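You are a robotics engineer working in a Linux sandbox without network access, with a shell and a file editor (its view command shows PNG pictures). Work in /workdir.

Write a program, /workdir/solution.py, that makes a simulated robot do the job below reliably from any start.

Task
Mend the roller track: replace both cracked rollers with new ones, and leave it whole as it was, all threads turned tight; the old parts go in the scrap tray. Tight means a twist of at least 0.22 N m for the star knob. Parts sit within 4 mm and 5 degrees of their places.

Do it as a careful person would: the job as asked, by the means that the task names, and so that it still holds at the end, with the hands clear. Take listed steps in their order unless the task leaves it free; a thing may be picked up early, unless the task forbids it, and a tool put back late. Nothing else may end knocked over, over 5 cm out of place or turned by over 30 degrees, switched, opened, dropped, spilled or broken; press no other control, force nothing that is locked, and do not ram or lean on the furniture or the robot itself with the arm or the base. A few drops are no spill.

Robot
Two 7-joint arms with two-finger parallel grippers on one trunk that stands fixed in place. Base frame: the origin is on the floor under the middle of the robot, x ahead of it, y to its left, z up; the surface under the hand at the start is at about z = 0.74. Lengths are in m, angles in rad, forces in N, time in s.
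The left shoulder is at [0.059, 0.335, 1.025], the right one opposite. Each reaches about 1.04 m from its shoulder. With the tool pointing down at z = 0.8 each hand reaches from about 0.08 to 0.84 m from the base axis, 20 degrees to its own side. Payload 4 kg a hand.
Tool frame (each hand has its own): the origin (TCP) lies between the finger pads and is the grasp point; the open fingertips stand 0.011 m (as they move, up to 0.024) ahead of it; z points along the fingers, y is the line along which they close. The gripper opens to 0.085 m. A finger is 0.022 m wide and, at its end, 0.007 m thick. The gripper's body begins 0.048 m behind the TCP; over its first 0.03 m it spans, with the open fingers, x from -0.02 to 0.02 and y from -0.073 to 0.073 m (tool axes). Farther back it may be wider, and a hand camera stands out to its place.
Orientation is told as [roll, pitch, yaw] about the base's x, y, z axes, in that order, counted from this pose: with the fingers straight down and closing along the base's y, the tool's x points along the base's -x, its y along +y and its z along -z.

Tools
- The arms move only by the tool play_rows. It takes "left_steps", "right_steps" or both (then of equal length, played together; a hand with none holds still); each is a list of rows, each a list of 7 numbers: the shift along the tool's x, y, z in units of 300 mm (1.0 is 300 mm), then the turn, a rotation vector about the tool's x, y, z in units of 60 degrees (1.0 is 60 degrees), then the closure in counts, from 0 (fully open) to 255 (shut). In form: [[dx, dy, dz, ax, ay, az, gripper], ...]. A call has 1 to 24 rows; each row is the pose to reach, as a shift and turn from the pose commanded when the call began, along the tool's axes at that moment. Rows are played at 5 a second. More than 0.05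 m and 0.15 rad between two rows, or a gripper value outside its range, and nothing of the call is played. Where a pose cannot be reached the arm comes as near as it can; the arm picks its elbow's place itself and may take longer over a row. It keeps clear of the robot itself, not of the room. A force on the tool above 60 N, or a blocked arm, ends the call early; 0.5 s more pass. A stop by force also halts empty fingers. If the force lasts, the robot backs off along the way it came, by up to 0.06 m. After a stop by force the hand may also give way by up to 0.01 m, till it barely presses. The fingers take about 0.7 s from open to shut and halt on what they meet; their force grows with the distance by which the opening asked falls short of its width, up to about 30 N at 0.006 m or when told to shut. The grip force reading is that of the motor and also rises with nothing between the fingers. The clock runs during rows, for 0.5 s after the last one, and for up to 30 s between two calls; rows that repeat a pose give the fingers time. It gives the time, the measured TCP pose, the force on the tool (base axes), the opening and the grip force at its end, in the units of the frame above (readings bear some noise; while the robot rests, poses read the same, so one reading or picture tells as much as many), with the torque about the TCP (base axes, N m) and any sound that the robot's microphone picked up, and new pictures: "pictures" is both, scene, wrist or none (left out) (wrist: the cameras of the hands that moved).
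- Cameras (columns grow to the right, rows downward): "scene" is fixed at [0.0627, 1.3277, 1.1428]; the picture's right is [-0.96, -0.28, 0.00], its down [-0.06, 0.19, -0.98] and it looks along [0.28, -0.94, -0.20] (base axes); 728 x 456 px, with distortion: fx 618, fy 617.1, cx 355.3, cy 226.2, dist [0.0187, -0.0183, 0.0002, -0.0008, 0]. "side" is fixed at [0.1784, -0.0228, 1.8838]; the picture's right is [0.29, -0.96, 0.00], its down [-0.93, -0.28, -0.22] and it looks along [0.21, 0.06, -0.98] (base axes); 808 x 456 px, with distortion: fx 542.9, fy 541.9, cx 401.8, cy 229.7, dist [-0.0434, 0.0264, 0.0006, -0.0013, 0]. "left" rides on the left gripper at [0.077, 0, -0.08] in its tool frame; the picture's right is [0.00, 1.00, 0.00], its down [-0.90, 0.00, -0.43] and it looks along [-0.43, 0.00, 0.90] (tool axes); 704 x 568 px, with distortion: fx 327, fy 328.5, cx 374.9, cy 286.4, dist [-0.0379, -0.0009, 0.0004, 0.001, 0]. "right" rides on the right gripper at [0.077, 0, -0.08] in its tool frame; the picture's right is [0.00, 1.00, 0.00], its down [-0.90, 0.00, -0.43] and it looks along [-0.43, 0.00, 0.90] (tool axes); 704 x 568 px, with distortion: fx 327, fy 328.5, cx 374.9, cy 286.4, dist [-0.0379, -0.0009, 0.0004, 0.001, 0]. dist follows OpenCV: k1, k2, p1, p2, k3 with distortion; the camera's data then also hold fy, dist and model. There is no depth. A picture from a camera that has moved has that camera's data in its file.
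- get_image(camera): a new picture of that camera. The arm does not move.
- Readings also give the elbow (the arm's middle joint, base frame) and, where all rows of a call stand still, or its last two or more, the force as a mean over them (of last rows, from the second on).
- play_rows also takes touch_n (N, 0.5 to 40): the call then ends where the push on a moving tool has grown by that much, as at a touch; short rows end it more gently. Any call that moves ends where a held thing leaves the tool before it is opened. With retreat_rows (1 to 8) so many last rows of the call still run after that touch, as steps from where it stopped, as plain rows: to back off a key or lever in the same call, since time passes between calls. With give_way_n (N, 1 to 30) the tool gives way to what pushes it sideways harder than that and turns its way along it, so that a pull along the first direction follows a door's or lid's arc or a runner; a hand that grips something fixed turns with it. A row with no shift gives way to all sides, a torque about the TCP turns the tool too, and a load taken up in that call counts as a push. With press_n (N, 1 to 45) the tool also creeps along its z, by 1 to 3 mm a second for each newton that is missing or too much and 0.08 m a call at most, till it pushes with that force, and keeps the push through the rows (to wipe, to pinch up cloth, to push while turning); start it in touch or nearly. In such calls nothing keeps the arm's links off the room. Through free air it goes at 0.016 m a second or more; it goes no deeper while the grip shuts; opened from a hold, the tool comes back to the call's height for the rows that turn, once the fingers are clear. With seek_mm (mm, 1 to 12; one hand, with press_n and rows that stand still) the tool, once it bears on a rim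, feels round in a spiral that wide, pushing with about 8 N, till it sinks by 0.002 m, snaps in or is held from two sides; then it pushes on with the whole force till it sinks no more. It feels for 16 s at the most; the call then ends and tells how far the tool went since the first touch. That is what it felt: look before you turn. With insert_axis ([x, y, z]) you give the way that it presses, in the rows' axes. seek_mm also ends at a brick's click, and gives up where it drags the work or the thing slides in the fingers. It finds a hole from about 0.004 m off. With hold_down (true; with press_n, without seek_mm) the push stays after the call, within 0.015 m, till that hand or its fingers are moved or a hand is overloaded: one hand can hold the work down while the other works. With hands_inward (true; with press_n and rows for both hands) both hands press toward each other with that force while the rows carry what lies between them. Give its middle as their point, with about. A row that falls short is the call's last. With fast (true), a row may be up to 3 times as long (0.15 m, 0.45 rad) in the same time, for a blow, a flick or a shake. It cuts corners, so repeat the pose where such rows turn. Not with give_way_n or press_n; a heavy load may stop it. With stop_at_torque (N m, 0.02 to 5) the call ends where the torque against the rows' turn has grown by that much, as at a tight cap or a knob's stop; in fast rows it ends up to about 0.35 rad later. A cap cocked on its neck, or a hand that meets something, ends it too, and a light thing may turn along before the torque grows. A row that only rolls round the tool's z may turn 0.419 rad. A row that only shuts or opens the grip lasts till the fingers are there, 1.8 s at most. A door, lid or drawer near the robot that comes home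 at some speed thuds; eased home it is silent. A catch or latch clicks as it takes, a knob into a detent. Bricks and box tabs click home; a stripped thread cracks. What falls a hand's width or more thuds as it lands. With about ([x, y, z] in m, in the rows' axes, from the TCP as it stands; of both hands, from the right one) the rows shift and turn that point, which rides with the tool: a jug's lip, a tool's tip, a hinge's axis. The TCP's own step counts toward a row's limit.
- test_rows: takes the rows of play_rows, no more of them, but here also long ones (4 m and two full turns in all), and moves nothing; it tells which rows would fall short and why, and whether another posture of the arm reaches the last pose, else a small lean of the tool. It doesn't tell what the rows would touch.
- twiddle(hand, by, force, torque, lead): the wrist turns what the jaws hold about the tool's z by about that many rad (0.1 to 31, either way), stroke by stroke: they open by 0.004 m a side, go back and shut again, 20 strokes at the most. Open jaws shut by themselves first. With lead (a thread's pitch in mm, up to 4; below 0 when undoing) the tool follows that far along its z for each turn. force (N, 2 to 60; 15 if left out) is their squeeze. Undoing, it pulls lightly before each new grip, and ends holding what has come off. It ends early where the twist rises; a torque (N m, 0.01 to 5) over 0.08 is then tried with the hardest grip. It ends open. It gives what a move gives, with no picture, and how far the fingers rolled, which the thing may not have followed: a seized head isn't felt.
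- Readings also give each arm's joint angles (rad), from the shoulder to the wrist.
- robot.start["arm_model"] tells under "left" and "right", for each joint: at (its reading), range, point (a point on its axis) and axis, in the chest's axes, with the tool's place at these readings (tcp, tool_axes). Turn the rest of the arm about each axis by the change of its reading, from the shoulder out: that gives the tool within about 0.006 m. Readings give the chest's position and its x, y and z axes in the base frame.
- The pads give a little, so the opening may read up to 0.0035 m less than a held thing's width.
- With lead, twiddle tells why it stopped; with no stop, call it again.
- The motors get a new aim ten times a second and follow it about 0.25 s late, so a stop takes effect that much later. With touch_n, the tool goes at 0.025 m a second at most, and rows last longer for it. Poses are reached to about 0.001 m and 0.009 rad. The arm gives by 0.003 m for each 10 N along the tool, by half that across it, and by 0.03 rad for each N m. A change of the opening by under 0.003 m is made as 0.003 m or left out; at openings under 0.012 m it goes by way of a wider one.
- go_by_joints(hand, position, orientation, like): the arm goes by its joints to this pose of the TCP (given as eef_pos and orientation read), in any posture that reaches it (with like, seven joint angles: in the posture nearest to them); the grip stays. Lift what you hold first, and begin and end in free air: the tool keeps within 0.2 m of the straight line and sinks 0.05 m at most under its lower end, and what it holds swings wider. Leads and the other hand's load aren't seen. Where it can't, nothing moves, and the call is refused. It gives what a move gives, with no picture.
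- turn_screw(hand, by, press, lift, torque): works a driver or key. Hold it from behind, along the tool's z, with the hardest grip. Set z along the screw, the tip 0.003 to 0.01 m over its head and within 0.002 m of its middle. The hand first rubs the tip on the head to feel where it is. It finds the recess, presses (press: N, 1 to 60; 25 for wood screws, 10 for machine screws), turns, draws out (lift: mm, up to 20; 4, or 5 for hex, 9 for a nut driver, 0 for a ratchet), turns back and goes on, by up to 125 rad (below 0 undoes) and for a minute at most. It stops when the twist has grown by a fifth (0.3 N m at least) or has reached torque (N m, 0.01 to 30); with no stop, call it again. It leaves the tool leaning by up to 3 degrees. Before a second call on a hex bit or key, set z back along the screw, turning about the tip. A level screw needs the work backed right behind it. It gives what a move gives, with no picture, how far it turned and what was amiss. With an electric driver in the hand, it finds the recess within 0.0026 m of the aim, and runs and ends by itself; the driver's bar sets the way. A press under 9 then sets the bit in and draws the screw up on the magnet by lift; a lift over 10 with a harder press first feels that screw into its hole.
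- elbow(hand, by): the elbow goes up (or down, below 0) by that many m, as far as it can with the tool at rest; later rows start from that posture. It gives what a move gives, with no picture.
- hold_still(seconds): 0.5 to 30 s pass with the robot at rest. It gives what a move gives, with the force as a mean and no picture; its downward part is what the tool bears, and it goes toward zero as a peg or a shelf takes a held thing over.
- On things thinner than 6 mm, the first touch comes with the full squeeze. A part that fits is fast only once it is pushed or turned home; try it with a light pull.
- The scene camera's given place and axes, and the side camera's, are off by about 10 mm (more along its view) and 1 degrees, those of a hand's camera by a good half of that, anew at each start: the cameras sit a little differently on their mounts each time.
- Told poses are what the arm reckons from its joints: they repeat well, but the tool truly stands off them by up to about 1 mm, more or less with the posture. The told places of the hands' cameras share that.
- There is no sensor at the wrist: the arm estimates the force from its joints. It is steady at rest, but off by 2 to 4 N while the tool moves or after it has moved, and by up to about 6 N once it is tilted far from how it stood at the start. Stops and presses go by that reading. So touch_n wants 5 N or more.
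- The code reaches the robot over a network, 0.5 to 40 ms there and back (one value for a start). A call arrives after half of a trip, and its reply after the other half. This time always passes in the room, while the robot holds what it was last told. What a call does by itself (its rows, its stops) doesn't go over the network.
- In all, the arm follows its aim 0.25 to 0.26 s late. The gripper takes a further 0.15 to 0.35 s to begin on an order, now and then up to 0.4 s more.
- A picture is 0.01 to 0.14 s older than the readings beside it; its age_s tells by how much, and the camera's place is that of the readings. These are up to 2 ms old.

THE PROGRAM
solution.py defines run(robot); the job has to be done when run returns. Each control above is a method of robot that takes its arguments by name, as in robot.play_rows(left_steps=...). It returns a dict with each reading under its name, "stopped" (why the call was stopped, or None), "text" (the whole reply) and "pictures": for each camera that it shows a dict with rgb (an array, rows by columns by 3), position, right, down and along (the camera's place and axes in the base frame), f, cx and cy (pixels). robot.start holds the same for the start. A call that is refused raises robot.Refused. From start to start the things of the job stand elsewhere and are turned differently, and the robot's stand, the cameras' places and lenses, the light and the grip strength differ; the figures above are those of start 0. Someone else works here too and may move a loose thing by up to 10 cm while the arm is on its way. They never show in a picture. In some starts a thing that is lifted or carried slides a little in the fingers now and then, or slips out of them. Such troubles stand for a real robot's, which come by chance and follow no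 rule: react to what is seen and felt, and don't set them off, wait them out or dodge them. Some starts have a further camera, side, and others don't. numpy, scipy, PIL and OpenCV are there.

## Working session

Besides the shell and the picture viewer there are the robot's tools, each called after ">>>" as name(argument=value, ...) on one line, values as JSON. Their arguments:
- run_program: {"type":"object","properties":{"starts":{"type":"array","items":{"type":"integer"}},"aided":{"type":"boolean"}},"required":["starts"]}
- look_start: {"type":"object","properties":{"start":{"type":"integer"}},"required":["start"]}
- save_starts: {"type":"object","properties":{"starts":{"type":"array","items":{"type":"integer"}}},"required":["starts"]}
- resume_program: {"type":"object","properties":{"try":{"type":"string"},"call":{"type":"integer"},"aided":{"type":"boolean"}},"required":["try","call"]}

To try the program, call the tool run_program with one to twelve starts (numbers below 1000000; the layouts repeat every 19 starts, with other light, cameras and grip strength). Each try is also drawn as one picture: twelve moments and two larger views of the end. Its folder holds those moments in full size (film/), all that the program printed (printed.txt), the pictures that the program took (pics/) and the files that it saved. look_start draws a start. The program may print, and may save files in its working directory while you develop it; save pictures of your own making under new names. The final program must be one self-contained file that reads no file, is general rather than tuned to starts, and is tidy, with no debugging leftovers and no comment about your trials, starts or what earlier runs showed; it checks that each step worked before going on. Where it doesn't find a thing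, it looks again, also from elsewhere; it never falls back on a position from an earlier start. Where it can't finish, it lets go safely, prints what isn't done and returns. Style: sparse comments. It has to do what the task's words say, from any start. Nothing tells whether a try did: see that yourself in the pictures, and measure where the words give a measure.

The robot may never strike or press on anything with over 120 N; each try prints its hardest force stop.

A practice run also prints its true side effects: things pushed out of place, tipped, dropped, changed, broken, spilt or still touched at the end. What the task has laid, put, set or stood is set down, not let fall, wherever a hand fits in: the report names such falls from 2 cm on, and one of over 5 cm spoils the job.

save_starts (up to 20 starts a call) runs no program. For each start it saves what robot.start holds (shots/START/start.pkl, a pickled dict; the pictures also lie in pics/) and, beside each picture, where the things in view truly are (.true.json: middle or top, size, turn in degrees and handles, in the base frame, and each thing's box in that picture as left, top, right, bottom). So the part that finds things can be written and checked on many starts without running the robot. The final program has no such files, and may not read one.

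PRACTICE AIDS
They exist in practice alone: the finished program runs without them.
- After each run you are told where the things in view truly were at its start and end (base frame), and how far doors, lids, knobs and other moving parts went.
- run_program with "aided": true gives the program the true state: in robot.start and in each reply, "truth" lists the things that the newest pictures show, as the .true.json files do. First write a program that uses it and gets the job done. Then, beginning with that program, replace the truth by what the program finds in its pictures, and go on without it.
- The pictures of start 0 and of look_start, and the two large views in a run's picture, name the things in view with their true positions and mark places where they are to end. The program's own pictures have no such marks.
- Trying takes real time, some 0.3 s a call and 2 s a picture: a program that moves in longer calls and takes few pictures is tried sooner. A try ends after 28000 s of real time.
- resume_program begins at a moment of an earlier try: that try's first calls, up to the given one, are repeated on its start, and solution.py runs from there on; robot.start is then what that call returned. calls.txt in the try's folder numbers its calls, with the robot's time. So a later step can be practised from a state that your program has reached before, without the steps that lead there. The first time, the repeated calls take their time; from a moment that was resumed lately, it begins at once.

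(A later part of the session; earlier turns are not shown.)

```bash
cd /workdir && cat src/50_scene.py
```

```text
# ---------------------------------------------------------------- getting about and finding things

LOOKOUTS = [np.array([x, y, 0.02]) for x in (-0.05, 0.2) for y in (-0.45, -0.25, 0, 0.25, 0.45) if x < 0.1 or y]
HEIGHTS, NEAR = (0.016, 0.038, 0.06, 0.088), 0.1


class Retry(Exception):
    """A step went wrong in a way that another look may mend."""


class Failed(Exception):
    pass


class Scene:
    def __init__(self, robot):
        self.robot, self.bench = robot, Bench(Pose())
        self.things, self.arms = [self.bench], (Arm(robot, 'left'), Arm(robot, 'right'))

    def obstacles(self, without=None):
        return [piece for thing in self.things if thing is not without and not thing.lost for piece in thing.obstacles()]

    def neighbours(self, part, pose):
        """The things near the part, each with its distance from it."""
        others = [thing for thing in self.things if thing is not part and not thing.lost]
        gaps = [gap(pose(part.body), thing.obstacles(), NEAR).min() for thing in others]
        return [(thing, apart) for thing, apart in zip(others, gaps) if apart < NEAR]

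    def rise(self, arm, poses, margin, floor, opening=0.0):
        """How far each tool pose must be raised for the hand and its load to clear everything."""
        points = hand_points(max(opening, arm.width))
        if arm.load:
            points = np.vstack([points, arm.hold(arm.load.body)])
        cloud, solids = np.array([pose(points) for pose in poses]), self.obstacles(arm.load)
        rise, tight = np.maximum(floor - cloud[..., 2].min(1), 0), np.ones(len(poses), bool)
        while tight.any():
            tight[tight] = gap(cloud[tight] + rise[tight, None, None] * Z, solids, 2 * margin).min(1) < margin
            rise += 0.004 * tight
        return rise

    def check_grip(self, arm, stopped=None):
        if arm.load and (arm.grip(SHUT) if stopped else arm.width) < 0.012:
            arm.load.pose, arm.load.lost, arm.load = arm.tcp @ arm.hold, True, None
            arm.move(arm.tcp + 0.04 * Z)
            self.robot.hold_still(seconds=2)
            raise Retry('it slipped out')

    def route(self, arm, target, opening=None):
        """Takes the hand to the target, no higher over things than is safe."""
        for attempt, margin in enumerate((0.015, 0.03, 0.05) if arm.load else (0.028, 0.045, 0.06)):
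            if arm.wound or attempt == 2:
                arm.unwind()
            path = [arm.within_reach(pose) for pose in arm.path(target)]
            rise = maximum_filter1d(self.rise(arm, path, margin, 0.03 + margin, opening or 0), 3)
            turn = sum(norm(rotvec(a.R.T @ b.R)) for a, b in zip(path, path[1:]))
            arm.aim = arm.tcp
            for leg in np.array_split([pose + up * Z for pose, up in zip(path, rise)] + [target], int(turn / 1.3) + 1):
                stopped = arm.follow(list(leg), opening)
                self.check_grip(arm, stopped)
                arm.raise_elbow()
                if stopped:
                    break
            if norm(arm.tcp.p - target.p) < 0.01 and norm(rotvec(arm.tcp.R.T @ target.R)) < 0.05:
                return
        raise Retry('the hand did not get there')

    def rest(self, arm):
        if not arm.resting:
            self.route(arm, arm.home)
            arm.resting = True

    def travel(self, arm, target, opening=None):
        other = self.arms[arm is self.arms[0]]
        if not other.load:
            self.rest(other)
        self.route(arm, target, opening)

    def arm_near(self, point, arm=None):
        return arm if arm and arm.sign * point[1] > -0.2 else self.arms[int(point[1] < 0.05)]

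    def view(self, arm, point, offset, yaw, lean=0 * Z):
        """A picture with the point at the offset in the tool frame; the hand leans further where reach demands it."""
        inward = unit(np.cross(Z, arm.shoulder - point))
        for extra in sorted(np.arange(-14, 15) * 0.05, key=abs):
            pose = downward(point, yaw, lean + extra * inward) @ Pose(-np.array(offset))
            pose += max(WALL_Y + 0.02 - pose(hand_points(OPEN))[:, 1].min(), 0) * Y
            pose += self.rise(arm, [pose], 0.028, 0.06, OPEN)[0] * Z
            reach, _, _, curl = arm.posture(pose.p, pose.R)
            if NEAREST + 0.02 < reach < FARTHEST - 0.01 and curl > 0.15:
                break
        self.travel(arm, arm.within_reach(pose), OPEN)
        arm.play([arm.aim])
        return arm.look()

    def two_views(self, arm, point, distance, yaw=None, pitch=0.0):
        yaw = arm.easy_yaw(point) + (0 if yaw is None else wrap(yaw - arm.easy_yaw(point), np.pi))
        across = rot(yaw * Z) @ Y
        sides = sorted((-1, 1), key=lambda side: side * across @ (arm.tcp.p - point))
        return [self.view(arm, point, (0.01, side * (0.06 + 0.15 * distance), distance), yaw, -pitch * across) for side in sides]

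    def belief(self, part, views, pose):
        """The rating of a pose, less where the part would float or stick in something that can't have given way."""
        above = min([part.lowest(pose)] + [max(apart, 0) if thing.loose() else apart for thing, apart in self.neighbours(part, pose)])
        return part.shape.rating(views, pose) - 0.2 * ramp(abs(above), 0.005, 0.011)

    def candidates(self, part, views, centre, radius):
        """Poses near the centre at which the views show such a part that isn't one of the others, best first."""
        others = [thing for thing in self.things if thing is not part and thing.shape is part.shape and not thing.lost]
        known, taken = [(thing.shape, thing.pose) for thing in others], [s for thing in others for s in thing.obstacles()]
        poses = []
        for guess in [guess for z in HEIGHTS for guess in part.shape.search(views, np.r_[centre[:2], z], radius, known)]:
            fits = sorted((part.refit(views, guess @ posture) for posture in part.postures), key=lambda fit: -part.shape.rating(views, fit))
            poses += [part.best_fit(views, fit) for fit in fits[:4]]
        found = []
        for mark, pose in sorted(((self.belief(part, views, pose), pose) for pose in poses), key=first, reverse=True):
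            if over_table(pose.p) and -0.01 < part.lowest(pose) < 0.1 and mark > 0.3 and np.mean(gap(part.axis(pose), taken) < 0) < 0.3:
                found.append((mark, pose))
                taken += part.obstacles(pose)
        return found

    def sightings(self, part):
        """Places where the part may be, from ever wider looks."""
        near = part.pose.p
        if not part.lost:
            yield part.pose
        for centre in [np.r_[near[:2], 0.02]] + sorted(LOOKOUTS, key=lambda lookout: norm(lookout - near)):
            views = self.two_views(self.arm_near(centre), centre, 0.24)
            yield from (pose for _, pose in self.candidates(part, views, centre, 0.27)[:3])

    def measure(self, part, guess, arm=None):
        """Takes the part's pose from two close views, in doubt also from other sides; whether it was there."""
        best = part.fair, None, None
        for turn in (0, 0.9, -0.9):
            arm = self.arm_near(guess.p, arm)
            yaw, pitch = (heading(guess.R[:, 0]) + turn / 2, 0) if part.length else (arm.easy_yaw(guess.p) + turn, 0.3)
            views = self.two_views(arm, guess.p, 0.1, yaw, pitch)
            pose = part.best_fit(views, guess)
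            mark = self.belief(part, views, pose)
            if mark < part.sure or part.lost:
                mark, pose = max([(mark, pose)] + self.candidates(part, views, guess.p, 0.12), key=first)
            if norm(pose.p - guess.p) < 0.04:
                best = max(best, (mark, pose, views), key=first)
            if best[0] > part.sure or turn and max(mark, best[0] - 0.2) <= 0.35:
                break
            guess = best[1] or (pose if mark > 0.45 else guess)
        if best[1]:
            part.pose, part.views, part.lost = part.oriented(part.grounded(best[1])), best[2], False
        return bool(best[1])

    def locate(self, part, arm=None):
        if not any(self.measure(part, guess, arm) for guess in self.sightings(part)):
            raise Failed(f'the {part.name} was not found')

    def locate_fixture(self, thing):
        """Finds the tray or the cradle."""
        for centre in [thing.pose.p] + sorted(LOOKOUTS, key=lambda lookout: norm(lookout - thing.pose.p)):
            views = self.two_views(self.arm_near(centre), centre, 0.24)
            for guess in thing.shape.search(views, centre * (1, 1, 0), 0.27):
                pose = thing.shape.fit(views, guess, np.array([0.01, 0.01, 0, 0, 0, 0.08]))
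                if thing.shape.rating(views, pose) > thing.fair:
                    thing.pose, thing.lost = pose, False
                    return True
        return False

    def find_track(self):
        views = [View(self.robot.start['pictures'][arm.side], arm.tcp, arm.width, arm.eye) for arm in self.arms]
        self.bench.lost = True
        for y in (0, -0.2, 0.2, None):
            for guess in BOTH_RAILS.search(views, 0.5 * X, 0.4, count=1):
                fits = [BOTH_RAILS.fit([view], guess, np.array([0.01, 0.01, 0.005, 0.01, 0.01, 0.03])) for view in views]
                if max(BOTH_RAILS.rating([view], fit) for view, fit in zip(views, fits)) > 0.5:
                    for arm in self.arms:
                        arm.set_frame(arm.frame @ guess)
                    self.bench.lost = False
                    return
            if y is not None:
                views = self.two_views(self.arm_near(y * Y), np.array([0.5, y, 0.06]), 0.28)
        raise Failed('the track was not found')

    def calibrate(self, arm):
        """Looks at the track from all sides to tie the arm and its camera to it; returns the views."""
        inward, quarter = unit(np.cross(Z, arm.shoulder)), arm.sign * np.pi / 2
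        views = [self.view(arm, np.array([x, y, 0.065]), (0.02, 0, distance), yaw, lean * inward) for x, y, distance, yaw, lean in (
            (0, 0, 0.19, 0, 0), (-0.1, 0.05, 0.11, quarter, 0), (0, -0.05, 0.14, quarter, 0.3),
            (0, 0, 0.19, np.pi, 0), (0.1, 0, 0.11, -quarter, 0), (-0.05, 0, 0.12, -quarter, 0.3))]
        track = calibrate(views, Pose())
        if np.median([BOTH_RAILS.match(view, track) for view in views]) < 0.6:
            raise Failed('the track could not be measured')
        arm.set_frame(arm.frame @ track)
        for view in views:
            view.tcp = track.inv @ view.tcp
            view.update()
        return views
```

```bash
cd /workdir && cat src/60_job.py
```

```text
# ---------------------------------------------------------------- handling

PITCH, THREAD, FLAT = 0.00125, 0.0075, 60 * DEG
Way = collections.namedtuple('Way', 'arm grasp start goal final')
Stroke = collections.namedtuple('Stroke', 'cost grasp low high')


class Job(Scene):
    def __init__(self, robot):
        super().__init__(robot)
        self.tray, self.booked, self.blocked = Tray(level(-0.33 * Y)), {}, list(Bench.berth)
        self.rails = [Rail(seat, 'rail') for seat in RAIL_SEATS]
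        self.knobs = [Knob(seat, 'star knob') for seat in KNOB_SEATS]
        self.cracked, self.sound, self.spares = [], [], []

    def strains(self, part, poses, usable=True, least=-0.001):
        """The cost of each grasp with the part at each pose, by arm, grasp and pose; infinite where it can't be had."""
        turn = np.array([pose.R for pose in poses])
        R = turn @ np.array([g.pose.R for g in part.grasps])[:, None]
        p = np.einsum('kij,gj->gki', turn, [g.pose.p for g in part.grasps]) + [pose.p for pose in poses]
        lean = np.arccos(np.clip(-R[..., 2, 2], -1, 1))
        cost = np.array([np.where(arm.sign * p[..., 1] > -0.2, arm.strain(p, R), np.inf) for arm in self.arms])
        cost += np.where((lean < 67 * DEG) & np.reshape(usable, (-1, 1)), 2 * lean, np.inf)
        solids = self.obstacles(part)
        for g, hold in enumerate(part.grasps):
            ks = np.flatnonzero(np.isfinite(cost[:, g]).any(0))
            swept = np.vstack([hand_points(hold.width + FINGER_ROOM), finger_points(hold.width + 0.003)])
            points = swept @ R[g, ks].transpose(0, 2, 1) + p[g, ks, None]
            free, room = in_the_open(points), np.full(len(ks), -1.0)
            room[free] = gap(points[free], solids, 0.01).min(1)
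            cost[:, g, ks] += np.where(room > least, 3 * ramp(room, 0.006, -0.001) ** 2, np.inf)
        return cost + np.array([g.cost / 2 for g in part.grasps])[:, None]

    def spots(self, part):
        """Places on the table to lay the part, and how cramped each is."""
        booked = [piece for other, pose in self.booked.items() if other is not part for piece in other.obstacles(pose)]
        solids = self.obstacles(part) + booked + self.blocked
        xs, ys = (np.arange(low, high, 0.02) for low, high in TABLE_TOP.T)
        places = np.array(list(itertools.product(xs, ys, [0.012], np.arange(0, 180, 15 if part.length else 180) * DEG)))
        along = np.c_[np.cos(places[:, 3]), np.sin(places[:, 3]), 0 * places[:, 3]]
        points = places[:, None, :3] + part.axis(Pose())[:, :1] * along[:, None]
        edge = np.minimum(points[..., :2] - TABLE_TOP[0], TABLE_TOP[1] - points[..., :2]).min(-1)
        room = np.minimum(gap(points, solids, 0.15), edge - 0.05)
        cramp = 6 * np.exp(-room.min(1) / 0.04) + 6 * np.exp(-room / 0.04).mean(1) + 1.5 * norm(places[:, :3] - part.pose.p)
        tilts = [t for t in (0, 62, 75, 88, 180) if t * DEG < (0 if part.length else tilt(part.pose)) + 0.2]
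        variants = turns([a * Z for a in range(0, 360, 180 if part.length else 30)], [t * Y for t in tilts], [0 * Z, -30 * Z][:len(tilts)])
        poses, costs = [], []
        for arm in self.arms:
            reach = norm(places[:, :3] + HAND * Z - arm.shoulder)
            fit = (room.min(1) > 0.022) & (arm.sign * places[:, 1] > -0.2) & (abs(reach - 0.51) < 0.18)
            cost = np.where(fit, cramp + 1.5 * ramp(reach, 0.58, 0.69), np.inf)
            for _ in range(8):
                k = cost.argmin()
                if np.isfinite(cost[k]):
                    poses += [level(places[k, :3] * (1, 1, 0), places[k, 3]) @ variant for variant in variants]
                    costs += [cost[k]] * len(variants)
                    cost[norm(places[:, :2] - places[k, :2]) < 0.05] = np.inf
        return [pose + -part.lowest(pose) * Z for pose in poses], np.array(costs)

    def via_table(self, part, onward, usable):
        """Spots and their costs, counting what it then takes to get the part on from there."""
        poses, cramp = self.spots(part)
        if not poses:
            raise Failed(f'there is no room to lay the {part.name} down')
        tilts = np.array([tilt(pose) for pose in poses])
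        unrighted = tilts > max(tilt(part.pose) - 0.3, 0.1)
        cost = self.strains(part, poses, usable | np.isfinite(onward).any(0) | unrighted.any())
        righting = np.where(unrighted, np.inf, cost).min(2)
        to_goal, to_right = (np.minimum((cost + then[..., None]).min((0, 1)), 20) for then in (onward, righting))
        return poses, cost + cramp + 6 * tilts + np.where(unrighted, 25 + to_right, to_goal * (tilts < 0.1))

    def plan_strokes(self, knob):
        """For each arm the grasp that gives the longest stroke on the knob's stud, and the angles that bound it."""
        angles, counts = np.arange(-180, 180, 5) * DEG, (50, 38, 26, 14)
        costs = self.strains(knob, [level(knob.seat.p + THREAD * Z, a) for a in angles], [g.firm for g in knob.grasps])
        for arm, cost in zip(self.arms, costs):
            total = np.array([np.mean([np.roll(cost, -k, 1) for k in range(n + 1)], 0) + 120 / n for n in counts])
            n, g, k = np.unravel_index(total.argmin(), total.shape)
            knob.strokes[arm] = Stroke(total.min() + 0.2 * arm.sign, g, angles[k], angles[k] + counts[n] * 5 * DEG)
        if not any(np.isfinite(stroke.cost) for stroke in knob.strokes.values()):
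            raise Failed(f'the {knob.name} is out of reach')

    def at_stud(self, knob, pose_for):
        strokes, cost = list(knob.strokes.values()), np.full((2, len(knob.grasps), 2), np.inf)
        for a, stroke in enumerate(strokes):
            cost[a, stroke.grasp, a] = stroke.cost + 10 * (stroke > min(strokes)) - min(strokes).cost
        return [pose_for(stroke) for stroke in strokes], cost

    def at_seat(self, part):
        if isinstance(part, Knob):
            return self.at_stud(part, lambda stroke: level(part.seat.p + THREAD * Z, stroke.high))
        poses = part.alike(part.seat)
        return poses, self.strains(part, poses, [g.firm for g in part.grasps])

    def in_tray(self, part):
        solids = self.obstacles(part)
        places = [self.tray.pose @ level((x, y, 0.0187)) for x in (0, -0.012, 0.012) for y in both_ways(0, 0.008, 0.016, 0.024, 0.032, 0.04)]
        places = [place for place in places if gap(part.axis(place), solids).min() > 0.0146] or places
        poses = [pose for place in places for pose in part.alike(place)]
        offsets = self.tray.pose.inv(np.array([pose.p for pose in poses]))
        return poses, self.strains(part, poses) + 40 * abs(abs(offsets[:, 1]) - 0.024) + 10 * abs(offsets[:, 0])

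    def at_start(self, part):
        if isinstance(part, Knob) and part.on_stud():
            centre = np.r_[part.seat.p[:2], np.clip(part.pose.p[2], part.seat.p[2], part.seat.p[2] + THREAD)]
            return self.at_stud(part, lambda stroke: level(centre, stroke.low + (heading(part.pose.R[:, 0]) - stroke.low) % FLAT))
        return part.alike(), self.strains(part, part.alike(), least=min(0.003 * part.misses - 0.001, 0.008))

    def way(self, part, destination, park):
        """The easiest arm, grasp and poses for taking the part to its destination, or else to a spot on the way."""
        (starts, start), (goals, goal) = self.at_start(part), destination(part)
        grip = start.min(2) + [[0 if part.views and part.views[0].eye is arm.eye else 0.5] for arm in self.arms]
        final = not park and np.isfinite(grip + goal.min(2)).any() and (part.length or part.pose.R[2, 2] > 0.9)
        if not final:
            goals, goal = self.via_table(part, goal.min(2), np.isfinite(grip).any(0))
        total = grip[..., None] + goal
        a, g, k = np.unravel_index(total.argmin(), total.shape)
        if np.isfinite(total[a, g, k]):
            return Way(self.arms[a], part.grasps[g], starts[start[a, g].argmin()], goals[k], final)
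        return None

    def take(self, part, way):
        arm, grasp, part.pose = way.arm, way.grasp, way.start
        tcp, solids = part.pose @ grasp.pose, self.obstacles(part)
        hands = {extra: tcp(hand_points(grasp.width + extra)) for extra in (0.024, 0.017)}
        roomy = [extra for extra, points in hands.items() if in_the_open(points) and gap(points, solids).min() > 0.004]
        opening = grasp.width + max(roomy + [FINGER_ROOM])
        self.travel(arm, backed(tcp, 0.05), opening)
        arm.play([arm.aim])
        view = arm.look()
        seen = part.refit(part.views + [view], part.pose)
        if part.shape.match(view, seen) < 0.45 or norm(seen.p - part.pose.p) > 0.007:
            raise Retry('it is not where it was seen')
        if not (isinstance(part, Knob) and part.on_stud()):
            part.pose = part.grounded(seen)
        tcp, part.laid = part.pose @ grasp.pose, False
        arm.settle(backed(tcp, 0.035))
        if not arm.move(tcp, step=0.005, touch_n=8):
            arm.settle(tcp)
        if norm(arm.tcp.p - tcp.p) > 0.004 or not -0.0065 < arm.grip(SHUT) - grasp.width < part.slack:
            part.misses += 1
            arm.grip(opening)
            arm.move(backed(tcp, 0.05))
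            raise Retry('the grasp missed')
        arm.load, arm.hold, part.misses = part, grasp.pose.inv, 0

    def lift(self, arm):
        up = self.rise(arm, [arm.aim], 0.008, 0.015)[0]
        self.check_grip(arm, arm.follow([arm.aim + up * Z], step=0.012))

    def lower(self, arm, goal):
        """Brings the load down on the goal till it touches; returns how far above the goal it stopped."""
        part, tcp = arm.load, goal @ arm.hold.inv
        up = self.rise(arm, [tcp], 0.005, 0.035)[0] * Z
        self.travel(arm, tcp + up)
        arm.settle(tcp + up)
        self.check_grip(arm)
        view = arm.look()
        seen = part.shape.fit([view], arm.tcp @ arm.hold, np.array([0.002, 0.0003, 0.003, 0, 0.05, 0.002]), arm.tcp.R)
        if part.shape.match(view, seen) > 0.6:
            arm.hold = arm.tcp.inv @ seen
            tcp = goal @ arm.hold.inv
            arm.settle(tcp + up)
        self.check_grip(arm, arm.move(tcp + -0.006 * Z, step=0.004, touch_n=6))
        return arm.tcp.p[2] - tcp.p[2]

    def feel_in(self, arm):
        """Feels round for the seat under a light push; returns how far the load sank."""
        height = arm.tcp.p[2]
        self.check_grip(arm, arm.play([arm.aim] * 2, press_n=9, seek_mm=4, insert_axis=(-Z @ arm.aim.R).tolist()))
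        return height - arm.tcp.p[2]

    def seat(self, arm, goal):
        for _ in range(2):
            high = self.lower(arm, goal)
            for _ in range(3):
                if high > 0.004:
                    high -= self.feel_in(arm)
            if high <= 0.004:
                return
            self.lift(arm)
        raise Retry('it did not go into its seat')

    def release(self, arm):
        part, arm.load = arm.load, None
        part.pose, part.laid = arm.tcp @ arm.hold, True
        arm.grip(arm.width + FINGER_ROOM)
        arm.move(backed(arm.tcp, 0.05))

    def stroke(self, arm, centre, hold, start, end, opening, pace=0.38, **options):
        """Shuts or opens the fingers at the start angle and swings the hand about the stud."""
        count = int(abs(end - start) / (pace if hold.R[2, 2] < -0.9999 else 0.13)) + 2
        return arm.play([level(centre, a) @ hold for a in np.linspace(start, end, count)], opening, **options)

    def on_thread(self, arm):
        """Whether the held knob stays put under a light pull."""
        aim, height = arm.aim, arm.tcp.p[2]
        self.check_grip(arm, arm.play([aim + 0.003 * Z] * 2))
        fast = arm.tcp.p[2] - height < 0.001
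        if fast:
            arm.play([aim])
        return fast

    def unscrew(self, arm, knob):
        _, g, low, high = knob.strokes[arm]
        hold, centre, angle = knob.grasps[g].pose, knob.pose.p, low + (heading(knob.pose.R[:, 0]) - low) % FLAT
        knob.tight = False
        while centre[2] < knob.seat.p[2] + 2 * THREAD:
            self.stroke(arm, centre, hold, angle, high, SHUT)
            if not self.on_thread(arm):
                return
            step, angle = PITCH * (high - angle) / (2 * np.pi) * Z, low + (high - low) % FLAT
            self.stroke(arm, centre, hold, high, angle, 0.049)
            centre = centre + step
            arm.play([level(centre, angle) @ hold])
        raise Failed(f'the {knob.name} does not come off')

    def start_thread(self, arm, high):
        for _ in range(3):
            centre = (arm.tcp @ arm.hold).p - 0.001 * Z
            self.stroke(arm, centre, arm.hold.inv, high, high - FLAT, SHUT)
            if self.on_thread(arm):
                return
            self.stroke(arm, centre + 0.002 * Z, arm.hold.inv, high - FLAT, high, SHUT)
            self.feel_in(arm)
        raise Retry('the thread did not take')

    def turn_tight(self, arm, centre, hold, angle):
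        """Turns on in small steps with a fresh grip; whether the twist then rose well above what is asked."""
        idle, twists = [], []
        for a in (angle + 0.03, angle):
            arm.play([level(centre, a) @ hold] * 3)
            idle.append(arm.twist)
        width = arm.grip(SHUT)
        for step in range(1, 13):
            arm.play([level(centre, angle - 3 * DEG * step) @ hold] * 3)
            twists.append(arm.twist - np.mean(idle))
            if sum(twists[-3:]) > 3 * 0.55 or arm.width > width + 0.0008:
                return True
        return False

    def screw(self, arm, knob):
        _, g, low, high = knob.strokes[arm]
        self.start_thread(arm, high)
        arm.load, hold, angle, turned, stopped = None, knob.grasps[g].pose, high - FLAT, FLAT, None
        while not knob.tight and turned * PITCH / (2 * np.pi) < 2 * THREAD:
            centre = knob.seat.p + max(THREAD - turned * PITCH / (2 * np.pi), 0) * Z
            start = high - (high - angle + 1e-6) % FLAT
            arm.grip(0.049)
            self.stroke(arm, centre, hold, angle, start, 0.049)
            if stopped:
                knob.tight, stopped = self.turn_tight(arm, centre, hold, start), None
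            else:
                stopped = self.stroke(arm, centre, hold, start, low, SHUT, 0.19, stop_at_torque=0.35)
            middle = (low + high) / 2
            angle = middle + wrap(heading((arm.aim @ hold.inv).R[:, 0]) - middle)
            turned += max(start - angle, 0.1)
        arm.grip(0.052)
        arm.move(backed(arm.tcp, 0.05))
        knob.pose, knob.laid = level(knob.seat.p, angle), True
        if not knob.tight:
            raise Retry('the knob did not come tight')

    def carry(self, part, way):
        screwed = isinstance(part, Knob) and part.on_stud()
        self.take(part, way)
        if screwed:
            self.unscrew(way.arm, part)
        self.lift(way.arm)
        if way.final:
            self.seat(way.arm, way.goal)
        elif self.lower(way.arm, way.goal) > 0.009:
            self.blocked += part.obstacles(way.goal)
            raise Retry('something lies in the way')
        if way.final and isinstance(part, Knob):
            self.screw(way.arm, part)
        else:
            self.release(way.arm)

    def lay_aside(self, arm):
        """Lays whatever the hand holds on a free spot, or else on what is beneath it."""
        part = arm.load
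        g = np.argmin([norm((arm.hold @ each.pose).p) + norm(rotvec(arm.hold.R @ each.pose.R)) for each in part.grasps])
        usable = np.arange(len(part.grasps)) == g
        poses, cost = self.via_table(part, np.full((2, len(usable)), np.inf), usable)
        cost, here = cost[self.arms.index(arm), g], arm.tcp @ arm.hold
        self.lift(arm)
        self.lower(arm, poses[cost.argmin()] if np.isfinite(cost).any() else here + -min(part.lowest(here), 0.2) * Z)
        self.release(arm)

    def hand_over(self, rail):
        """Rights a rail that lies on its side by passing it from hand to hand; whether there was a way to."""
        starts, start = self.at_start(rail)
        poses = [level((x, y, 0.15), yaw * DEG) @ Pose(R=rot(roll * DEG * X)) for x in (-0.1, 0, 0.07) for y in (-0.06, 0, 0.06)
                 for yaw in (-25, 0, 25, 155, 180, 205) for roll in (-45, 45)]
        pointing = np.array([[pose.R[1] @ g.pose.R[:, 2] for pose in poses] for g in rail.grasps])
        cost = self.strains(rail, poses) + [np.where(arm.sign * pointing < -0.5, 0, np.inf) for arm in self.arms]
        along = np.array([g.pose(fingertip(g.width) * Z)[0] for g in rail.grasps])
        apart = np.where(abs(along - along[:, None]) > 0.09, 0, np.inf)
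        laying = self.strains(rail, self.spots(rail)[0] or [rail.seat]).min(2, keepdims=True)
        total = (start + cost)[:, :, None] + apart[..., None] + (cost + laying)[::-1, None]
        a, g, h, k = np.unravel_index(total.argmin(), total.shape)
        if not np.isfinite(total[a, g, h, k]):
            return False
        giver, taker = self.arms[a], self.arms[1 - a]
        self.take(rail, Way(giver, rail.grasps[g], starts[0], poses[k], False))
        self.lift(giver)
        self.travel(giver, poses[k] @ giver.hold.inv)
        rail.views = []
        self.take(rail, Way(taker, rail.grasps[h], giver.tcp @ giver.hold, None, False))
        self.release(giver)
        self.rest(giver)
        self.lay_aside(taker)
        return True

    def drag(self, part):
        """Draws a part that no grasp fits toward free room, with the fingertips pressed on its top."""
        solids, points, body, best = self.obstacles(part), hand_points(SHUT), part.pose(part.body), (np.inf,)
        top = np.r_[part.pose.p[:2], body[norm(body - part.pose.p) < 0.026, 2].max()]
        pinch = min(gap(body, solids).min(), 0)
        for arm, turn, lean, way in itertools.product(self.arms, both_ways(0, 30, 60, 90), both_ways(0, 0.25), np.arange(0, 360, 22.5)):
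            shift, yaw = 0.028 * rot(way * DEG * Z) @ X, arm.easy_yaw(top)
            tcp = backed(downward(top - shift / 4, yaw + turn * DEG, lean * rot(yaw * Z) @ Y), fingertip(SHUT)) + 0.011 * abs(lean) * Z
            if gap(np.vstack([tcp(points), tcp(points) + shift]), solids).min() > 0.002 and arm.sign * top[1] > -0.2:
                stuck = max(pinch - min(gap(body + t * shift, solids).min() for t in (0.3, 0.6, 1)), 0)
                end = part.axis(part.pose) + shift
                edge = np.minimum(end[:, :2] - TABLE_TOP[0], TABLE_TOP[1] - end[:, :2]).min(1)
                room = np.minimum(gap(end, solids, 0.1), edge - 0.02)
                cost = 2000 * stuck + 10 * np.exp(-room / 0.04).mean() + arm.strain(tcp.p, tcp.R) + 8 * abs(lean)
                best = min(best, (cost, arm, tcp, shift), key=first)
        if not np.isfinite(best[0]):
            raise Failed(f'the {part.name} lies where no hand can take it')
        _, arm, tcp, shift = best
        self.travel(arm, tcp + 0.04 * Z, SHUT)
        arm.move(tcp + -0.01 * Z, step=0.005, touch_n=6)
        arm.follow([arm.aim + shift], step=0.002, press_n=7)
        arm.move(arm.tcp + 0.04 * Z, step=0.005)
        part.misses = 0

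    def recover(self, part):
        """Finds a part that fell, was dragged or was missed, and the things round it that may have moved."""
        self.locate(part)
        for thing, apart in self.neighbours(part, part.pose):
            if thing.loose():
                self.measure(thing, thing.pose)
            elif apart < 0.025 and isinstance(thing, (Tray, Cradle)):
                self.locate_fixture(thing)

    def bring(self, part, destination, arrived, park=False):
        """Gets the part to its destination, looking for it again and going on if it slips or is moved."""
        part.views = []
        for _ in range(40):
            try:
                for arm in self.arms:
                    if arm.load:
                        self.lay_aside(arm)
                if part.views and arrived(part):
                    return
                way = None if part.lost else self.way(part, destination, park)
                if part.lost or part.misses and not part.views:
                    self.recover(part)
                elif not part.views or way and way.arm.eye is not part.views[0].eye:
                    self.locate(part, way and way.arm)
                elif way:
                    self.carry(part, way)
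                    self.locate(part, way.arm)
                elif isinstance(part, Rail) and part.pose.R[2, 2] < 0.7 and self.hand_over(part):
                    part.views = []
                else:
                    self.drag(part)
                    self.recover(part)
            except Retry:
                part.views = []
        raise Failed(f'the {part.name} could not be placed')

    def park(self, part):
        def aside(part):
            busy = [solid((0, 0, 0), (0.11, 0.16, 0.1)), (self.tray.pose, np.array([0.135, 0.07, 0.1]), 0)]
            return part.lowest(part.pose) < 0.008 and gap(part.pose(part.body), busy).min() > 0.008

        way = self.way(part, self.at_seat, True)
        for thing, _ in self.neighbours(part, way.goal) if way else ():
            if thing.loose():
                self.locate(thing)
        self.bring(part, self.at_seat, aside, park=True)
        self.booked.pop(part, None)

    def scrap(self, part):
        def inside(part):
            if part.laid and part.pose.p[2] < 0.035 and not self.locate_fixture(self.tray):
                raise Failed('the scrap tray was not found')
            return part.laid and (abs(self.tray.pose.inv(part.axis(part.pose))) < (0.13, 0.06, 0.035)).all()

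        self.bring(part, self.in_tray, inside)

    def fit(self, part):
        self.bring(part, self.at_seat, lambda part: part.laid and part.on_seat() and getattr(part, 'tight', True))

    def survey(self):
        self.find_track()
        rollers = [Roller(seat, 'roller') for seat in ROLLER_SEATS]
        cradle = Cradle(level(0.33 * Y))
        cradle.lost = self.tray.lost = True
        self.things += rollers + self.rails + self.knobs + [self.tray, cradle]
        views = self.calibrate(self.arms[0])
        self.locate_fixture(cradle)
        for _ in range(2):
            self.spares.append(Roller(cradle.pose, 'new roller'))
            self.spares[-1].lost = True
            self.locate(self.spares[-1])
            self.things.append(self.spares[-1])
        views += self.calibrate(self.arms[1])
        self.bench.place_leaflet(find_leaflet(views))
        if not self.locate_fixture(self.tray):
            raise Failed('the scrap tray was not found')
        cracks = np.array([crack_score(views, seat) for seat in ROLLER_SEATS])
        order = np.argsort(-cracks)
        if cracks[order[1]] < 1.5 * cracks[order[2]]:
            raise Failed('the cracked rollers could not be told from the sound ones')
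        self.cracked += [rollers[k] for k in sorted(order[:2])]
        self.sound += [rollers[k] for k in sorted(order[2:])]
        for roller in self.cracked:
            roller.name = 'cracked roller'
        for spare, old in zip(self.spares, self.cracked):
            spare.seat = old.seat
        for knob in self.knobs:
            self.plan_strokes(knob)
        for rail in self.rails[::-1]:
            way = self.way(rail, self.at_seat, True)
            if way:
                self.booked[rail] = way.goal

    def steps(self):
        def each(action, parts):
            return lambda: [action(part) for part in parts]

        return [('find the parts', self.survey),
                ('take the knobs off', each(self.park, self.knobs[::-1])),
                ('take the rails off', each(self.park, self.rails[::-1])),
                ('put the cracked rollers in the scrap tray', each(self.scrap, self.cracked)),
                ('fit the new rollers', each(self.fit, self.spares)),
                ('check the other rollers', each(self.fit, self.sound)),
                ('put the rails back', each(self.fit, self.rails)),
                ('turn the knobs tight', each(self.fit, self.knobs))]

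    def stand_clear(self):
        for arm in sorted(self.arms, key=lambda arm: not arm.load):
            with contextlib.suppress(Failed, Retry, self.robot.Refused):
                if arm.load:
                    self.lay_aside(arm)
            with contextlib.suppress(Retry, self.robot.Refused):
                if arm.opening == SHUT:
                    arm.load = None
                    arm.grip(arm.width + FINGER_ROOM)
                self.rest(arm)


def run(robot):
    job = Job(robot)
    steps = job.steps()
    try:
        while steps:
            steps[0][1]()
            steps.pop(0)
    except (Failed, Retry, robot.Refused) as trouble:
        print(f"Stopped: {trouble}. Not done: {'; '.join(name for name, _ in steps)}.")
    job.stand_clear()
```

```bash
cd /workdir && cat src/10_base.py src/30_arm.py src/40_things.py
```

```text
"""Mends the roller track: knobs and rails off, cracked rollers out, new ones in, rails and knobs back on."""
import collections
import contextlib
import functools
import itertools

import cv2
import numpy as np
from scipy.ndimage import maximum_filter1d
from scipy.spatial.transform import Rotation

X, Y, Z = np.eye(3)
DEG = np.pi / 180
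TABLE = 0.74


def first(items):
    return items[0]


def rot(vector):
    return Rotation.from_rotvec(vector).as_matrix()


def rotvec(R):
    return Rotation.from_matrix(R).as_rotvec()


def norm(v):
    return np.linalg.norm(v, axis=-1)


def unit(v):
    return v / (norm(v)[..., None] + 1e-12)


def wrap(angle, period=2 * np.pi):
    return (angle + period / 2) % period - period / 2


def heading(v):
    return np.arctan2(v[1], v[0])


def tip(a, b):
    """The rotation vector of the shortest turn from direction a to direction b."""
    axis = np.cross(a, b)
    return unit(axis) * np.arctan2(norm(axis), a @ b)


class Pose:
    def __init__(self, p=np.zeros(3), R=np.eye(3)):
        self.p, self.R = np.array(p, float), R

    def __call__(self, points):
        return points @ self.R.T + self.p

    def __matmul__(self, other):
        return Pose(self(other.p), self.R @ other.R)

    def __add__(self, shift):
        return Pose(self.p + shift, self.R)

    @property
    def inv(self):
        return Pose(-self.p @ self.R, self.R.T)

    def nudged(self, twist):
        return self @ Pose(twist[:3], rot(twist[3:]))


def level(p, yaw=0.0):
    return Pose(p, rot(yaw * Z))


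def tilt(pose):
    return np.arccos(np.clip(pose.R[2, 2], -1, 1))


# ---------------------------------------------------------------- the arms

DOWN = np.diag([-1.0, 1.0, -1.0])
UPPER_ARM, FOREARM, HAND = 0.421, 0.314, 0.31
NEAREST, FARTHEST = 0.3, 0.703
OPEN, SHUT = 0.085, 0.0
# Cuts through a finger: distance from its tip, half its width, its thickness.
FINGER = (0, 0.011, 0.007), (0.012, 0.011, 0.011), (0.025, 0.011, 0.016), (0.036, 0.014, 0.026), (0.047, 0.016, 0.034)
USUAL = np.array([0, 0.3, 0, 1.5, 0, 1.4, 0])


def downward(p, yaw, lean=0 * Z):
    return Pose(p, rot(lean) @ rot(yaw * Z) @ DOWN)


def yaw_and_lean(pose):
    lean = tip(-Z, pose.R[:, 2])
    return heading((rot(-lean) @ pose.R @ DOWN)[:, 0]), lean


def backed(pose, distance):
    return pose + -distance * pose.R[:, 2]


def finger_points(opening):
    end, inner = fingertip(opening), opening / 2
    return [(x, side * y, end - back) for back, half, thick in FINGER
            for x in (-half, 0, half) for y in (inner, inner + thick) for side in (-1, 1)]


def hand_points(opening):
    """Points on the fingers, the gripper's body, the wrist and the camera, in the tool frame."""
    points = finger_points(opening)
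    for z, half, wide in ((-0.046, 0.022, min(opening / 2 + 0.046, 0.076)), (-0.07, 0.03, 0.076)):
        points += [(x, y, z) for x in (-half, half) for y in np.linspace(-wide, wide, 7)]
    wrist = [circle(0.055, z * Z, 8) for z in (-0.11, -0.19, -0.27, -0.35)]
    return np.vstack([points, *wrist, box((0.026, 0.026, 0.02), (0.08, 0, -0.088))])


class Arm:
    """One arm, with its poses told in the frame of the track."""

    def __init__(self, robot, side):
        self.robot, self.side, self.sign = robot, side, 1 if side == 'left' else -1
        self.eye, self.reply, self.opening = Eye(), robot.start, OPEN
        self.load, self.hold, self.resting = None, None, False
        self.set_frame(level(TABLE * Z))

    def set_frame(self, frame):
        self.frame, self.shoulder = frame, frame.inv(np.array([0.06, 0.33 * self.sign, 1.025]))
        self.read(self.reply)
        home = np.array([self.shoulder[0] + 0.39, 0.45 * self.sign, 0.33])
        self.aim, self.home = self.tcp, downward(home, self.easy_yaw(home))

    def read(self, reply):
        def value(name):
            return np.array(reply[f'{self.side}_{name}'], float)

        self.reply, self.joints = reply, value('joint angles')
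        self.flipped = self.joints[5] < 0 or abs(self.joints[4]) > 2.2
        self.wound = self.flipped or abs(self.joints[0]) > 1.9
        self.tcp = self.frame.inv @ Pose(value('eef_pos'), Rotation.from_euler('xyz', value('orientation')).as_matrix() @ DOWN)
        self.elbow, self.width, self.twist = self.frame.inv(value('elbow')), float(value('gripper_width')), value('moment')[2]

    def look(self):
        return View(self.robot.get_image(camera=self.side)['pictures'][self.side], self.tcp, self.width, self.eye)

    def top_elbow(self, p, R):
        span = p - HAND * R[..., 2] - self.shoulder
        reach, out = norm(span)[..., None], unit(span)
        along = (reach ** 2 + UPPER_ARM ** 2 - FOREARM ** 2) / (2 * reach)
        return self.shoulder + along * out + np.sqrt(np.maximum(UPPER_ARM ** 2 - along ** 2, 0)) * unit(Z - out[..., 2:] * out)

    def posture(self, p, R, elbow=None):
        """The wrist's distance from the shoulder, its bend, its roll and its downward curl; by default with the elbow on top."""
        wrist = p - HAND * R[..., 2]
        forearm = unit(wrist - (self.top_elbow(p, R) if elbow is None else elbow))
        curl = (np.cross(unit(np.cross(Z, wrist - self.shoulder)), forearm) * R[..., 2]).sum(-1)
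        x, y, z = np.einsum('...i,...ij->j...', forearm, R)
        return norm(wrist - self.shoulder), np.arccos(z), np.arctan2(y, x), curl

    def strain(self, p, R):
        """How awkward tool poses are for the arm; infinite where they are out of its reach."""
        reach, bend, roll, curl = self.posture(p, R)
        cost = ramp(reach, 0.66, FARTHEST) + ramp(reach, 0.35, NEAREST) + ramp(curl, 0.4, 0.1) + 0.5 * ramp(abs(roll), 1.2, 2.9)
        return np.where((reach > NEAREST) & (reach < FARTHEST) & (bend < 1.9) & (abs(roll) < 2.9) & (curl > 0.15), cost, np.inf)

    def easy_yaw(self, p):
        return heading(p - self.shoulder) + np.pi

    def within_reach(self, pose):
        span = pose.p - HAND * pose.R[:, 2] - self.shoulder
        reach = np.clip(norm(span), NEAREST, FARTHEST + 0.005)
        return pose + (np.sqrt(max(reach ** 2 - span[2] ** 2, 0)) - norm(span[:2])) * unit(span * (1, 1, 0))

    def path(self, target):
        """A straight way to the target that turns the way round which keeps the wrist within its range."""
        start = self.tcp
        (yaw, lean), (end_yaw, end_lean) = yaw_and_lean(start), yaw_and_lean(target)
        spin, swing = wrap(end_yaw - yaw), wrap(self.easy_yaw(target.p) - self.easy_yaw(start.p))
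        if max(abs(spin), abs(swing)) > 0.2:
            due = swing + self.posture(target.p, target.R)[2] - self.posture(start.p, start.R, self.elbow)[2]
            spin = due + wrap(spin - due)
        count = int(max(norm(target.p - start.p) / 0.03, (abs(spin) + norm(end_lean - lean)) / 0.13)) + 2
        return [downward(start.p + t * (target.p - start.p), yaw + t * spin, lean + t * (end_lean - lean)) for t in np.linspace(0, 1, count)]

    def play(self, poses, opening=None, **options):
        """Plays one row a pose; returns why the arm stopped early, if it did."""
        self.opening, self.resting = self.opening if opening is None else opening, False
        for i in range(0, len(poses), 24):
            steps = [self.aim.inv @ pose for pose in poses[i:i + 24]]
            rows = np.array([[*step.p / 0.3, *rotvec(step.R) / (60 * DEG), 255 - 3000 * self.opening] for step in steps])
            self.read(self.robot.play_rows(**{self.side + '_steps': np.round(rows, 6).tolist()}, **options))
            stopped = self.reply['stopped'] or ('out of reach' if 'out of reach' in self.reply['text'] else None)
            self.aim = self.tcp if stopped or 'press_n' in options else poses[i:i + 24][-1]
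            if stopped:
                return stopped
        return None

    def follow(self, poses, opening=None, step=0.04, turn=0.14, **options):
        rows = []
        for a, b in zip([self.aim] + poses, poses):
            twist = rotvec(a.R.T @ b.R)
            count = int(max(norm(b.p - a.p) / step, norm(twist) / turn)) + 1
            rows += [Pose(a.p + t * (b.p - a.p), a.R @ rot(t * twist)) for t in np.arange(1, count + 1) / count]
        return self.play(rows, opening, **options)

    def move(self, target, opening=None, step=0.02, **options):
        """A short straight move, measured from where the tool truly stands."""
        self.aim = self.tcp
        return self.follow([target, target], opening, step, **options)

    def settle(self, target):
        for _ in range(4):
            if norm(target.p - self.tcp.p) > 0.0003 or norm(rotvec(target.R @ self.tcp.R.T)) > 0.003:
                self.move(target)

    def grip(self, opening):
        self.play([self.aim], opening)
        return self.width

    def raise_elbow(self):
        if self.top_elbow(self.tcp.p, self.tcp.R)[2] - self.elbow[2] > 0.02:
            self.read(self.robot.elbow(hand=self.side, by=0.3))
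            self.aim = self.tcp

    def tool_at(self, angles):
        """The tool's pose in the base frame at these joint angles."""
        model, pose = self.robot.start['arm_model'][self.side], Pose(self.reply['chest position'])
        for point, axis, change in zip(model['point'], model['axis'], angles - model['at']):
            pose = pose @ Pose(point, rot(change * np.array(axis))) @ Pose(np.negative(point))
        return pose @ Pose(model['tcp'], np.transpose(model['tool_axes']))

    def by_joints(self, pose, like):
        with contextlib.suppress(self.robot.Refused):
            orientation = Rotation.from_matrix(pose.R @ DOWN).as_euler('xyz')
            self.read(self.robot.go_by_joints(hand=self.side, position=pose.p.tolist(), orientation=orientation.tolist(), like=like.tolist()))
        self.aim = self.tcp

    def unwind(self):
        """Goes up and home by the joints, into the usual posture; a flipped wrist is straightened on the way."""
        self.move(self.within_reach(self.tcp + max(self.home.p[2] - self.tcp.p[2], 0) * Z))
        if self.flipped:
            straight = np.r_[USUAL[:4], self.joints[4:] * (0.9, 0.1, 0.9)]
            for goal in (straight, np.r_[USUAL[:4], 0, 0.2, 0], USUAL):
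                for angles in np.linspace(self.joints, goal, 4)[1:]:
                    self.by_joints(self.tool_at(angles), angles)
        for shift in (0 * X, 0.05 * Z, -0.04 * X, 0.05 * X + 0.03 * Z, 0.06 * self.sign * Y):
            self.by_joints(self.frame @ (self.home + shift), np.r_[-0.3, USUAL[1:]])
            if not self.wound:
                break


# ---------------------------------------------------------------- the things on the table, in the frame of the track

TABLE_TOP = np.array([(-0.215, -0.62), (0.485, 0.63)])
WALL_Y, FINGER_ROOM = -0.65, 0.01
Grasp = collections.namedtuple('Grasp', 'pose width cost firm')


def solid(centre, half, rounding=0.0, turn=0 * Z):
    return Pose(centre, rot(turn)), np.array(half), rounding


def gap(points, solids, most=0.03):
    """The distance of points from the nearest of some rounded boxes."""
    least = np.full(points.shape[:-1], most)
    for pose, half, rounding in solids:
        extent = abs(pose.R) @ half + rounding + most
        near = (abs(points[..., 2] - pose.p[2]) < extent[2]) & (abs(points[..., 1] - pose.p[1]) < extent[1])
        q = abs(pose.inv(points[near])) - half
        least[near] = np.minimum(least[near], norm(np.maximum(q, 0)) + np.minimum(q.max(-1), 0) - rounding)
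    return least


def over_table(points):
    return ((TABLE_TOP[0] < points[..., :2]) & (points[..., :2] < TABLE_TOP[1])).all(-1)


def in_the_open(points):
    """Whether all of some points are clear of the table and the wall."""
    return (points[..., 2].min(-1) > 0.0025) & (points[..., 1].min(-1) > WALL_Y)


def grasp(point, bite, width, cost, firm, lean=0, spin=0, roll=0):
    """A hold in a part's frame: the fingertips pass the point by the bite, leaning about the line they close along."""
    R = rot(roll * DEG * X) @ rot(spin * DEG * Z) @ rot(lean * DEG * Y) @ DOWN
    return Grasp(Pose(point + (bite - fingertip(width)) * R[:, 2], R), width, cost, firm)


def both_ways(*values):
    return sorted({sign * value for value in values for sign in (-1, 1)})


def turns(*vectors):
    """Every product of one turn from each list of rotation vectors, given in degrees."""
    return [Pose(R=functools.reduce(np.matmul, [rot(v * DEG) for v in each])) for each in itertools.product(*vectors)]


class Thing:
    shape, solids = None, ()

    def __init__(self, pose):
        self.pose, self.lost = pose, False

    def obstacles(self, pose=None):
        return [((pose or self.pose) @ at, half, rounding) for at, half, rounding in self.solids]

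    def loose(self):
        return False


class Bench(Thing):
    """The track's fixed frame and the leaflet behind it, which gets a wide berth until it is measured."""
    frame = [piece for x in (-0.1, 0.1) for piece in (
        solid((x, 0, 0.026), (0.01, 0.16, 0.026)), solid((x, 0, 0), (0.012, 0.182, 0.006)),
        solid((x, 0, 0.04), (0, 0, 0.047), 0.003), solid((0, 1.55 * x, 0), (0.1, 0.003, 0.025)))]
    berth = [solid((0.35, 0, 0.062), (0.11, 0.31, 0.17), turn=36 * DEG * Y), solid((0.35, 0, 0), (0.15, 0.33, 0.03))]
    solids = frame + berth

    def place_leaflet(self, pose):
        if pose:
            self.solids = self.frame + [(pose @ BOARD @ Pose(0.08 * X), np.array([0.09, 0.225, 0.173]), 0)]


class Tray(Thing):
    shape, fair = TRAY, 0.5
    solids = [solid((0, 0, 0), (0.13, 0.065, 0.004))] + [piece for side in (-1, 1) for piece in (
        solid((0, side * 0.067, 0), (0.135, 0.003, 0.035)), solid((side * 0.132, 0, 0), (0.003, 0.07, 0.035)))]


class Cradle(Thing):
    shape, fair = CRADLE, 0.3
    solids = [solid((0, 0, 0), (0.106, 0.056, 0.005))] + [solid((x, 0, 0), (0.006, 0.06, 0.032)) for x in (-0.1, 0.1)]


class Part(Thing):
    """A thing that gets carried. Subclasses give its body, its grasps, the turns that leave it alike and how it may lie."""
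    fair, sure, slack, leeway = 0.47, 0.72, 0.002, (0.003, 0.003, 0.0025)

    def __init__(self, pose, name):
        super().__init__(pose)
        self.seat, self.name, self.views, self.laid, self.misses = pose, name, [], True, 0

    def alike(self, pose=None):
        return [(pose or self.pose) @ turn for turn in self.symmetries]

    def axis(self, pose):
        return pose(np.linspace(-self.length / 2, self.length / 2, 9)[:, None] * X)

    def lowest(self, pose):
        points = pose(self.body)
        return points[:, 2].min(initial=1, where=over_table(points))

    def grounded(self, pose):
        return pose + max(-self.lowest(pose), 0) * Z

    def on_seat(self):
        return any((abs(self.axis(pose) - self.axis(self.seat)) < self.leeway).all() for pose in self.alike())

    def loose(self):
        return not self.on_seat()

    def refit(self, views, pose):
        return self.shape.fit(views, pose, self.doubt)

    def best_fit(self, views, pose):
        return self.refit(views, pose)

    def oriented(self, pose):
        return pose


class Roller(Part):
    shape, length, leeway = ROLLER, 0.2, (0.0016, 0.003, 0.0025)
    solids = [solid((0, 0, 0), (0.076, 0, 0), 0.0146), solid((0, 0, 0), (0.102, 0, 0), 0.004)]
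    body = np.vstack([circle(0.0146 if abs(x) < 0.09 else 0.004, x * Z, 8) for x in np.r_[-0.106, np.linspace(-0.086, 0.086, 13), 0.106]])[:, (2, 0, 1)]
    symmetries = turns([0 * Z, 180 * Z], [a * X for a in (0, -15, 15, -30, 30)])
    postures, doubt = turns([a * Y for a in both_ways(0, 12)]), np.array([0.01, 0.01, 0.015, 0, 0.12, 0.08])
    grasps = [grasp(x * X, bite, 0.0292, abs(x) * 25 + (0.0095 - bite) * 150, abs(x) < 0.04, lean)
              for x in both_ways(0, 0.03, 0.06) for lean in both_ways(0, 15, 30) for bite in (0.0095, 0.005)]


class Rail(Part):
    shape, length = RAIL, 0.3
    solids = [solid((0, 0, 0), RAIL_HALF)]
    body = np.array(list(itertools.product(np.linspace(-0.16, 0.16, 21), (-0.0105, 0, 0.0105), (-0.013, 0.013))))
    symmetries = [Pose()]
    postures, doubt = turns([a * Y for a in both_ways(0, 12, 24)], [0 * X, 90 * X]), np.array([0.01, 0.01, 0.015, 0.3, 0.12, 0.05])
    grasps = [grasp(x * X, bite, 0.021, abs(x) * 40 + (0.009 - bite) * 150, abs(x) < 0.04, lean, spin)
              for x in both_ways(0, 0.03, 0.07, 0.11, 0.145) for lean in both_ways(0, 10, 20, 30, 35, 40)
              for spin in (0, 180) for bite in (0.009, 0.003) if abs(x) < 0.04 or lean in (-20, 0, 20)]
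    grasps += [grasp(x * X, 0.002, 0.021, abs(x) * 40 + abs(roll) / 3, False, lean, spin, roll) for x in both_ways(0, 0.07, 0.11)
               for lean in both_ways(0, 20) for spin in (0, 180) for roll in both_ways(12, 22)]
    grasps += [grasp(x * X, 0.007, 0.026, abs(x) * 40, False, lean, spin, roll) for x in both_ways(0, 0.03, 0.07, 0.11, 0.145)
               for lean in both_ways(0, 20) for spin in (0, 180) for roll in (-90, 90)]

    def oriented(self, pose):
        """The rail looks alike all ways round: keeps its top up, or on the side that it toppled to, and its ends as they were."""
        top = Z + 0.3 * unit((pose.p - self.pose.p) * (1, 1, 0)) if self.lost else Z + self.pose.R[:, 2]
        ways = [pose @ turn for turn in turns([0 * Z, 180 * Z], [0 * X, 180 * X])]
        return max(ways, key=lambda way: way.R[:, 2] @ top + way.R[:, 0] @ self.pose.R[:, 0])


class Knob(Part):
    shape, length, fair, slack = KNOB, 0.0, 0.55, 0.004
    solids = [solid((0, 0, 0), (0.011, 0.011, 0.006), 0.0085)]
    body = np.vstack([drum(0.0205, 0.002, KNOB_HALF, count=6)[:, (1, 0, 2)], circle(0.0095, -KNOB_HALF * Z, 8), -KNOB_HALF * Z])
    symmetries = turns([a * Z for a in range(0, 360, 60)])
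    postures = (turns([a * Z for a in (0, 20, 40)], [0 * X, 180 * X])
                + turns([a * Z for a in range(0, 360, 30)], [62 * X, 90 * X, 118 * X]))
    doubt = np.array([0.005, 0.005, 0.008, 0.15, 0.15, 0.25])
    grasps = [grasp(0.0075 * Z, bite, width, (0.016 - bite) * 100 + spin / 60, spin == 0 and abs(lean) <= 30, lean, spin)
              for spin, width in ((0, 0.0352), (30, 0.04)) for lean in both_ways(0, 10, 20, 30, 45, 60, 75, 90, 105, 120, 135)
              for bite in (0.016, 0.011, 0.006)]
    grasps += [grasp((0.01 * np.cos(lean * DEG) - 0.011 * abs(np.sin(lean * DEG))) * Z, bite, 0.019, 4 - 300 * bite, False, lean, spin)
               for lean in both_ways(105, 115, 125, 135, 150, 180) for spin in (0, 30) for bite in (0.01, 0.006)]

    def __init__(self, pose, name):
        super().__init__(pose, name)
        self.tight, self.strokes = True, {}

    def on_stud(self):
        return (abs(self.pose.p - self.seat.p - 0.004 * Z) < (0.004, 0.004, 0.009)).all() and self.pose.R[2, 2] > 0.95

    def best_fit(self, views, pose):
        fits = [self.refit(views, pose @ spin) for spin in turns([a * Z for a in (0, 20, -20)])]
        return max(fits, key=lambda fit: self.shape.rating(views, fit))
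```

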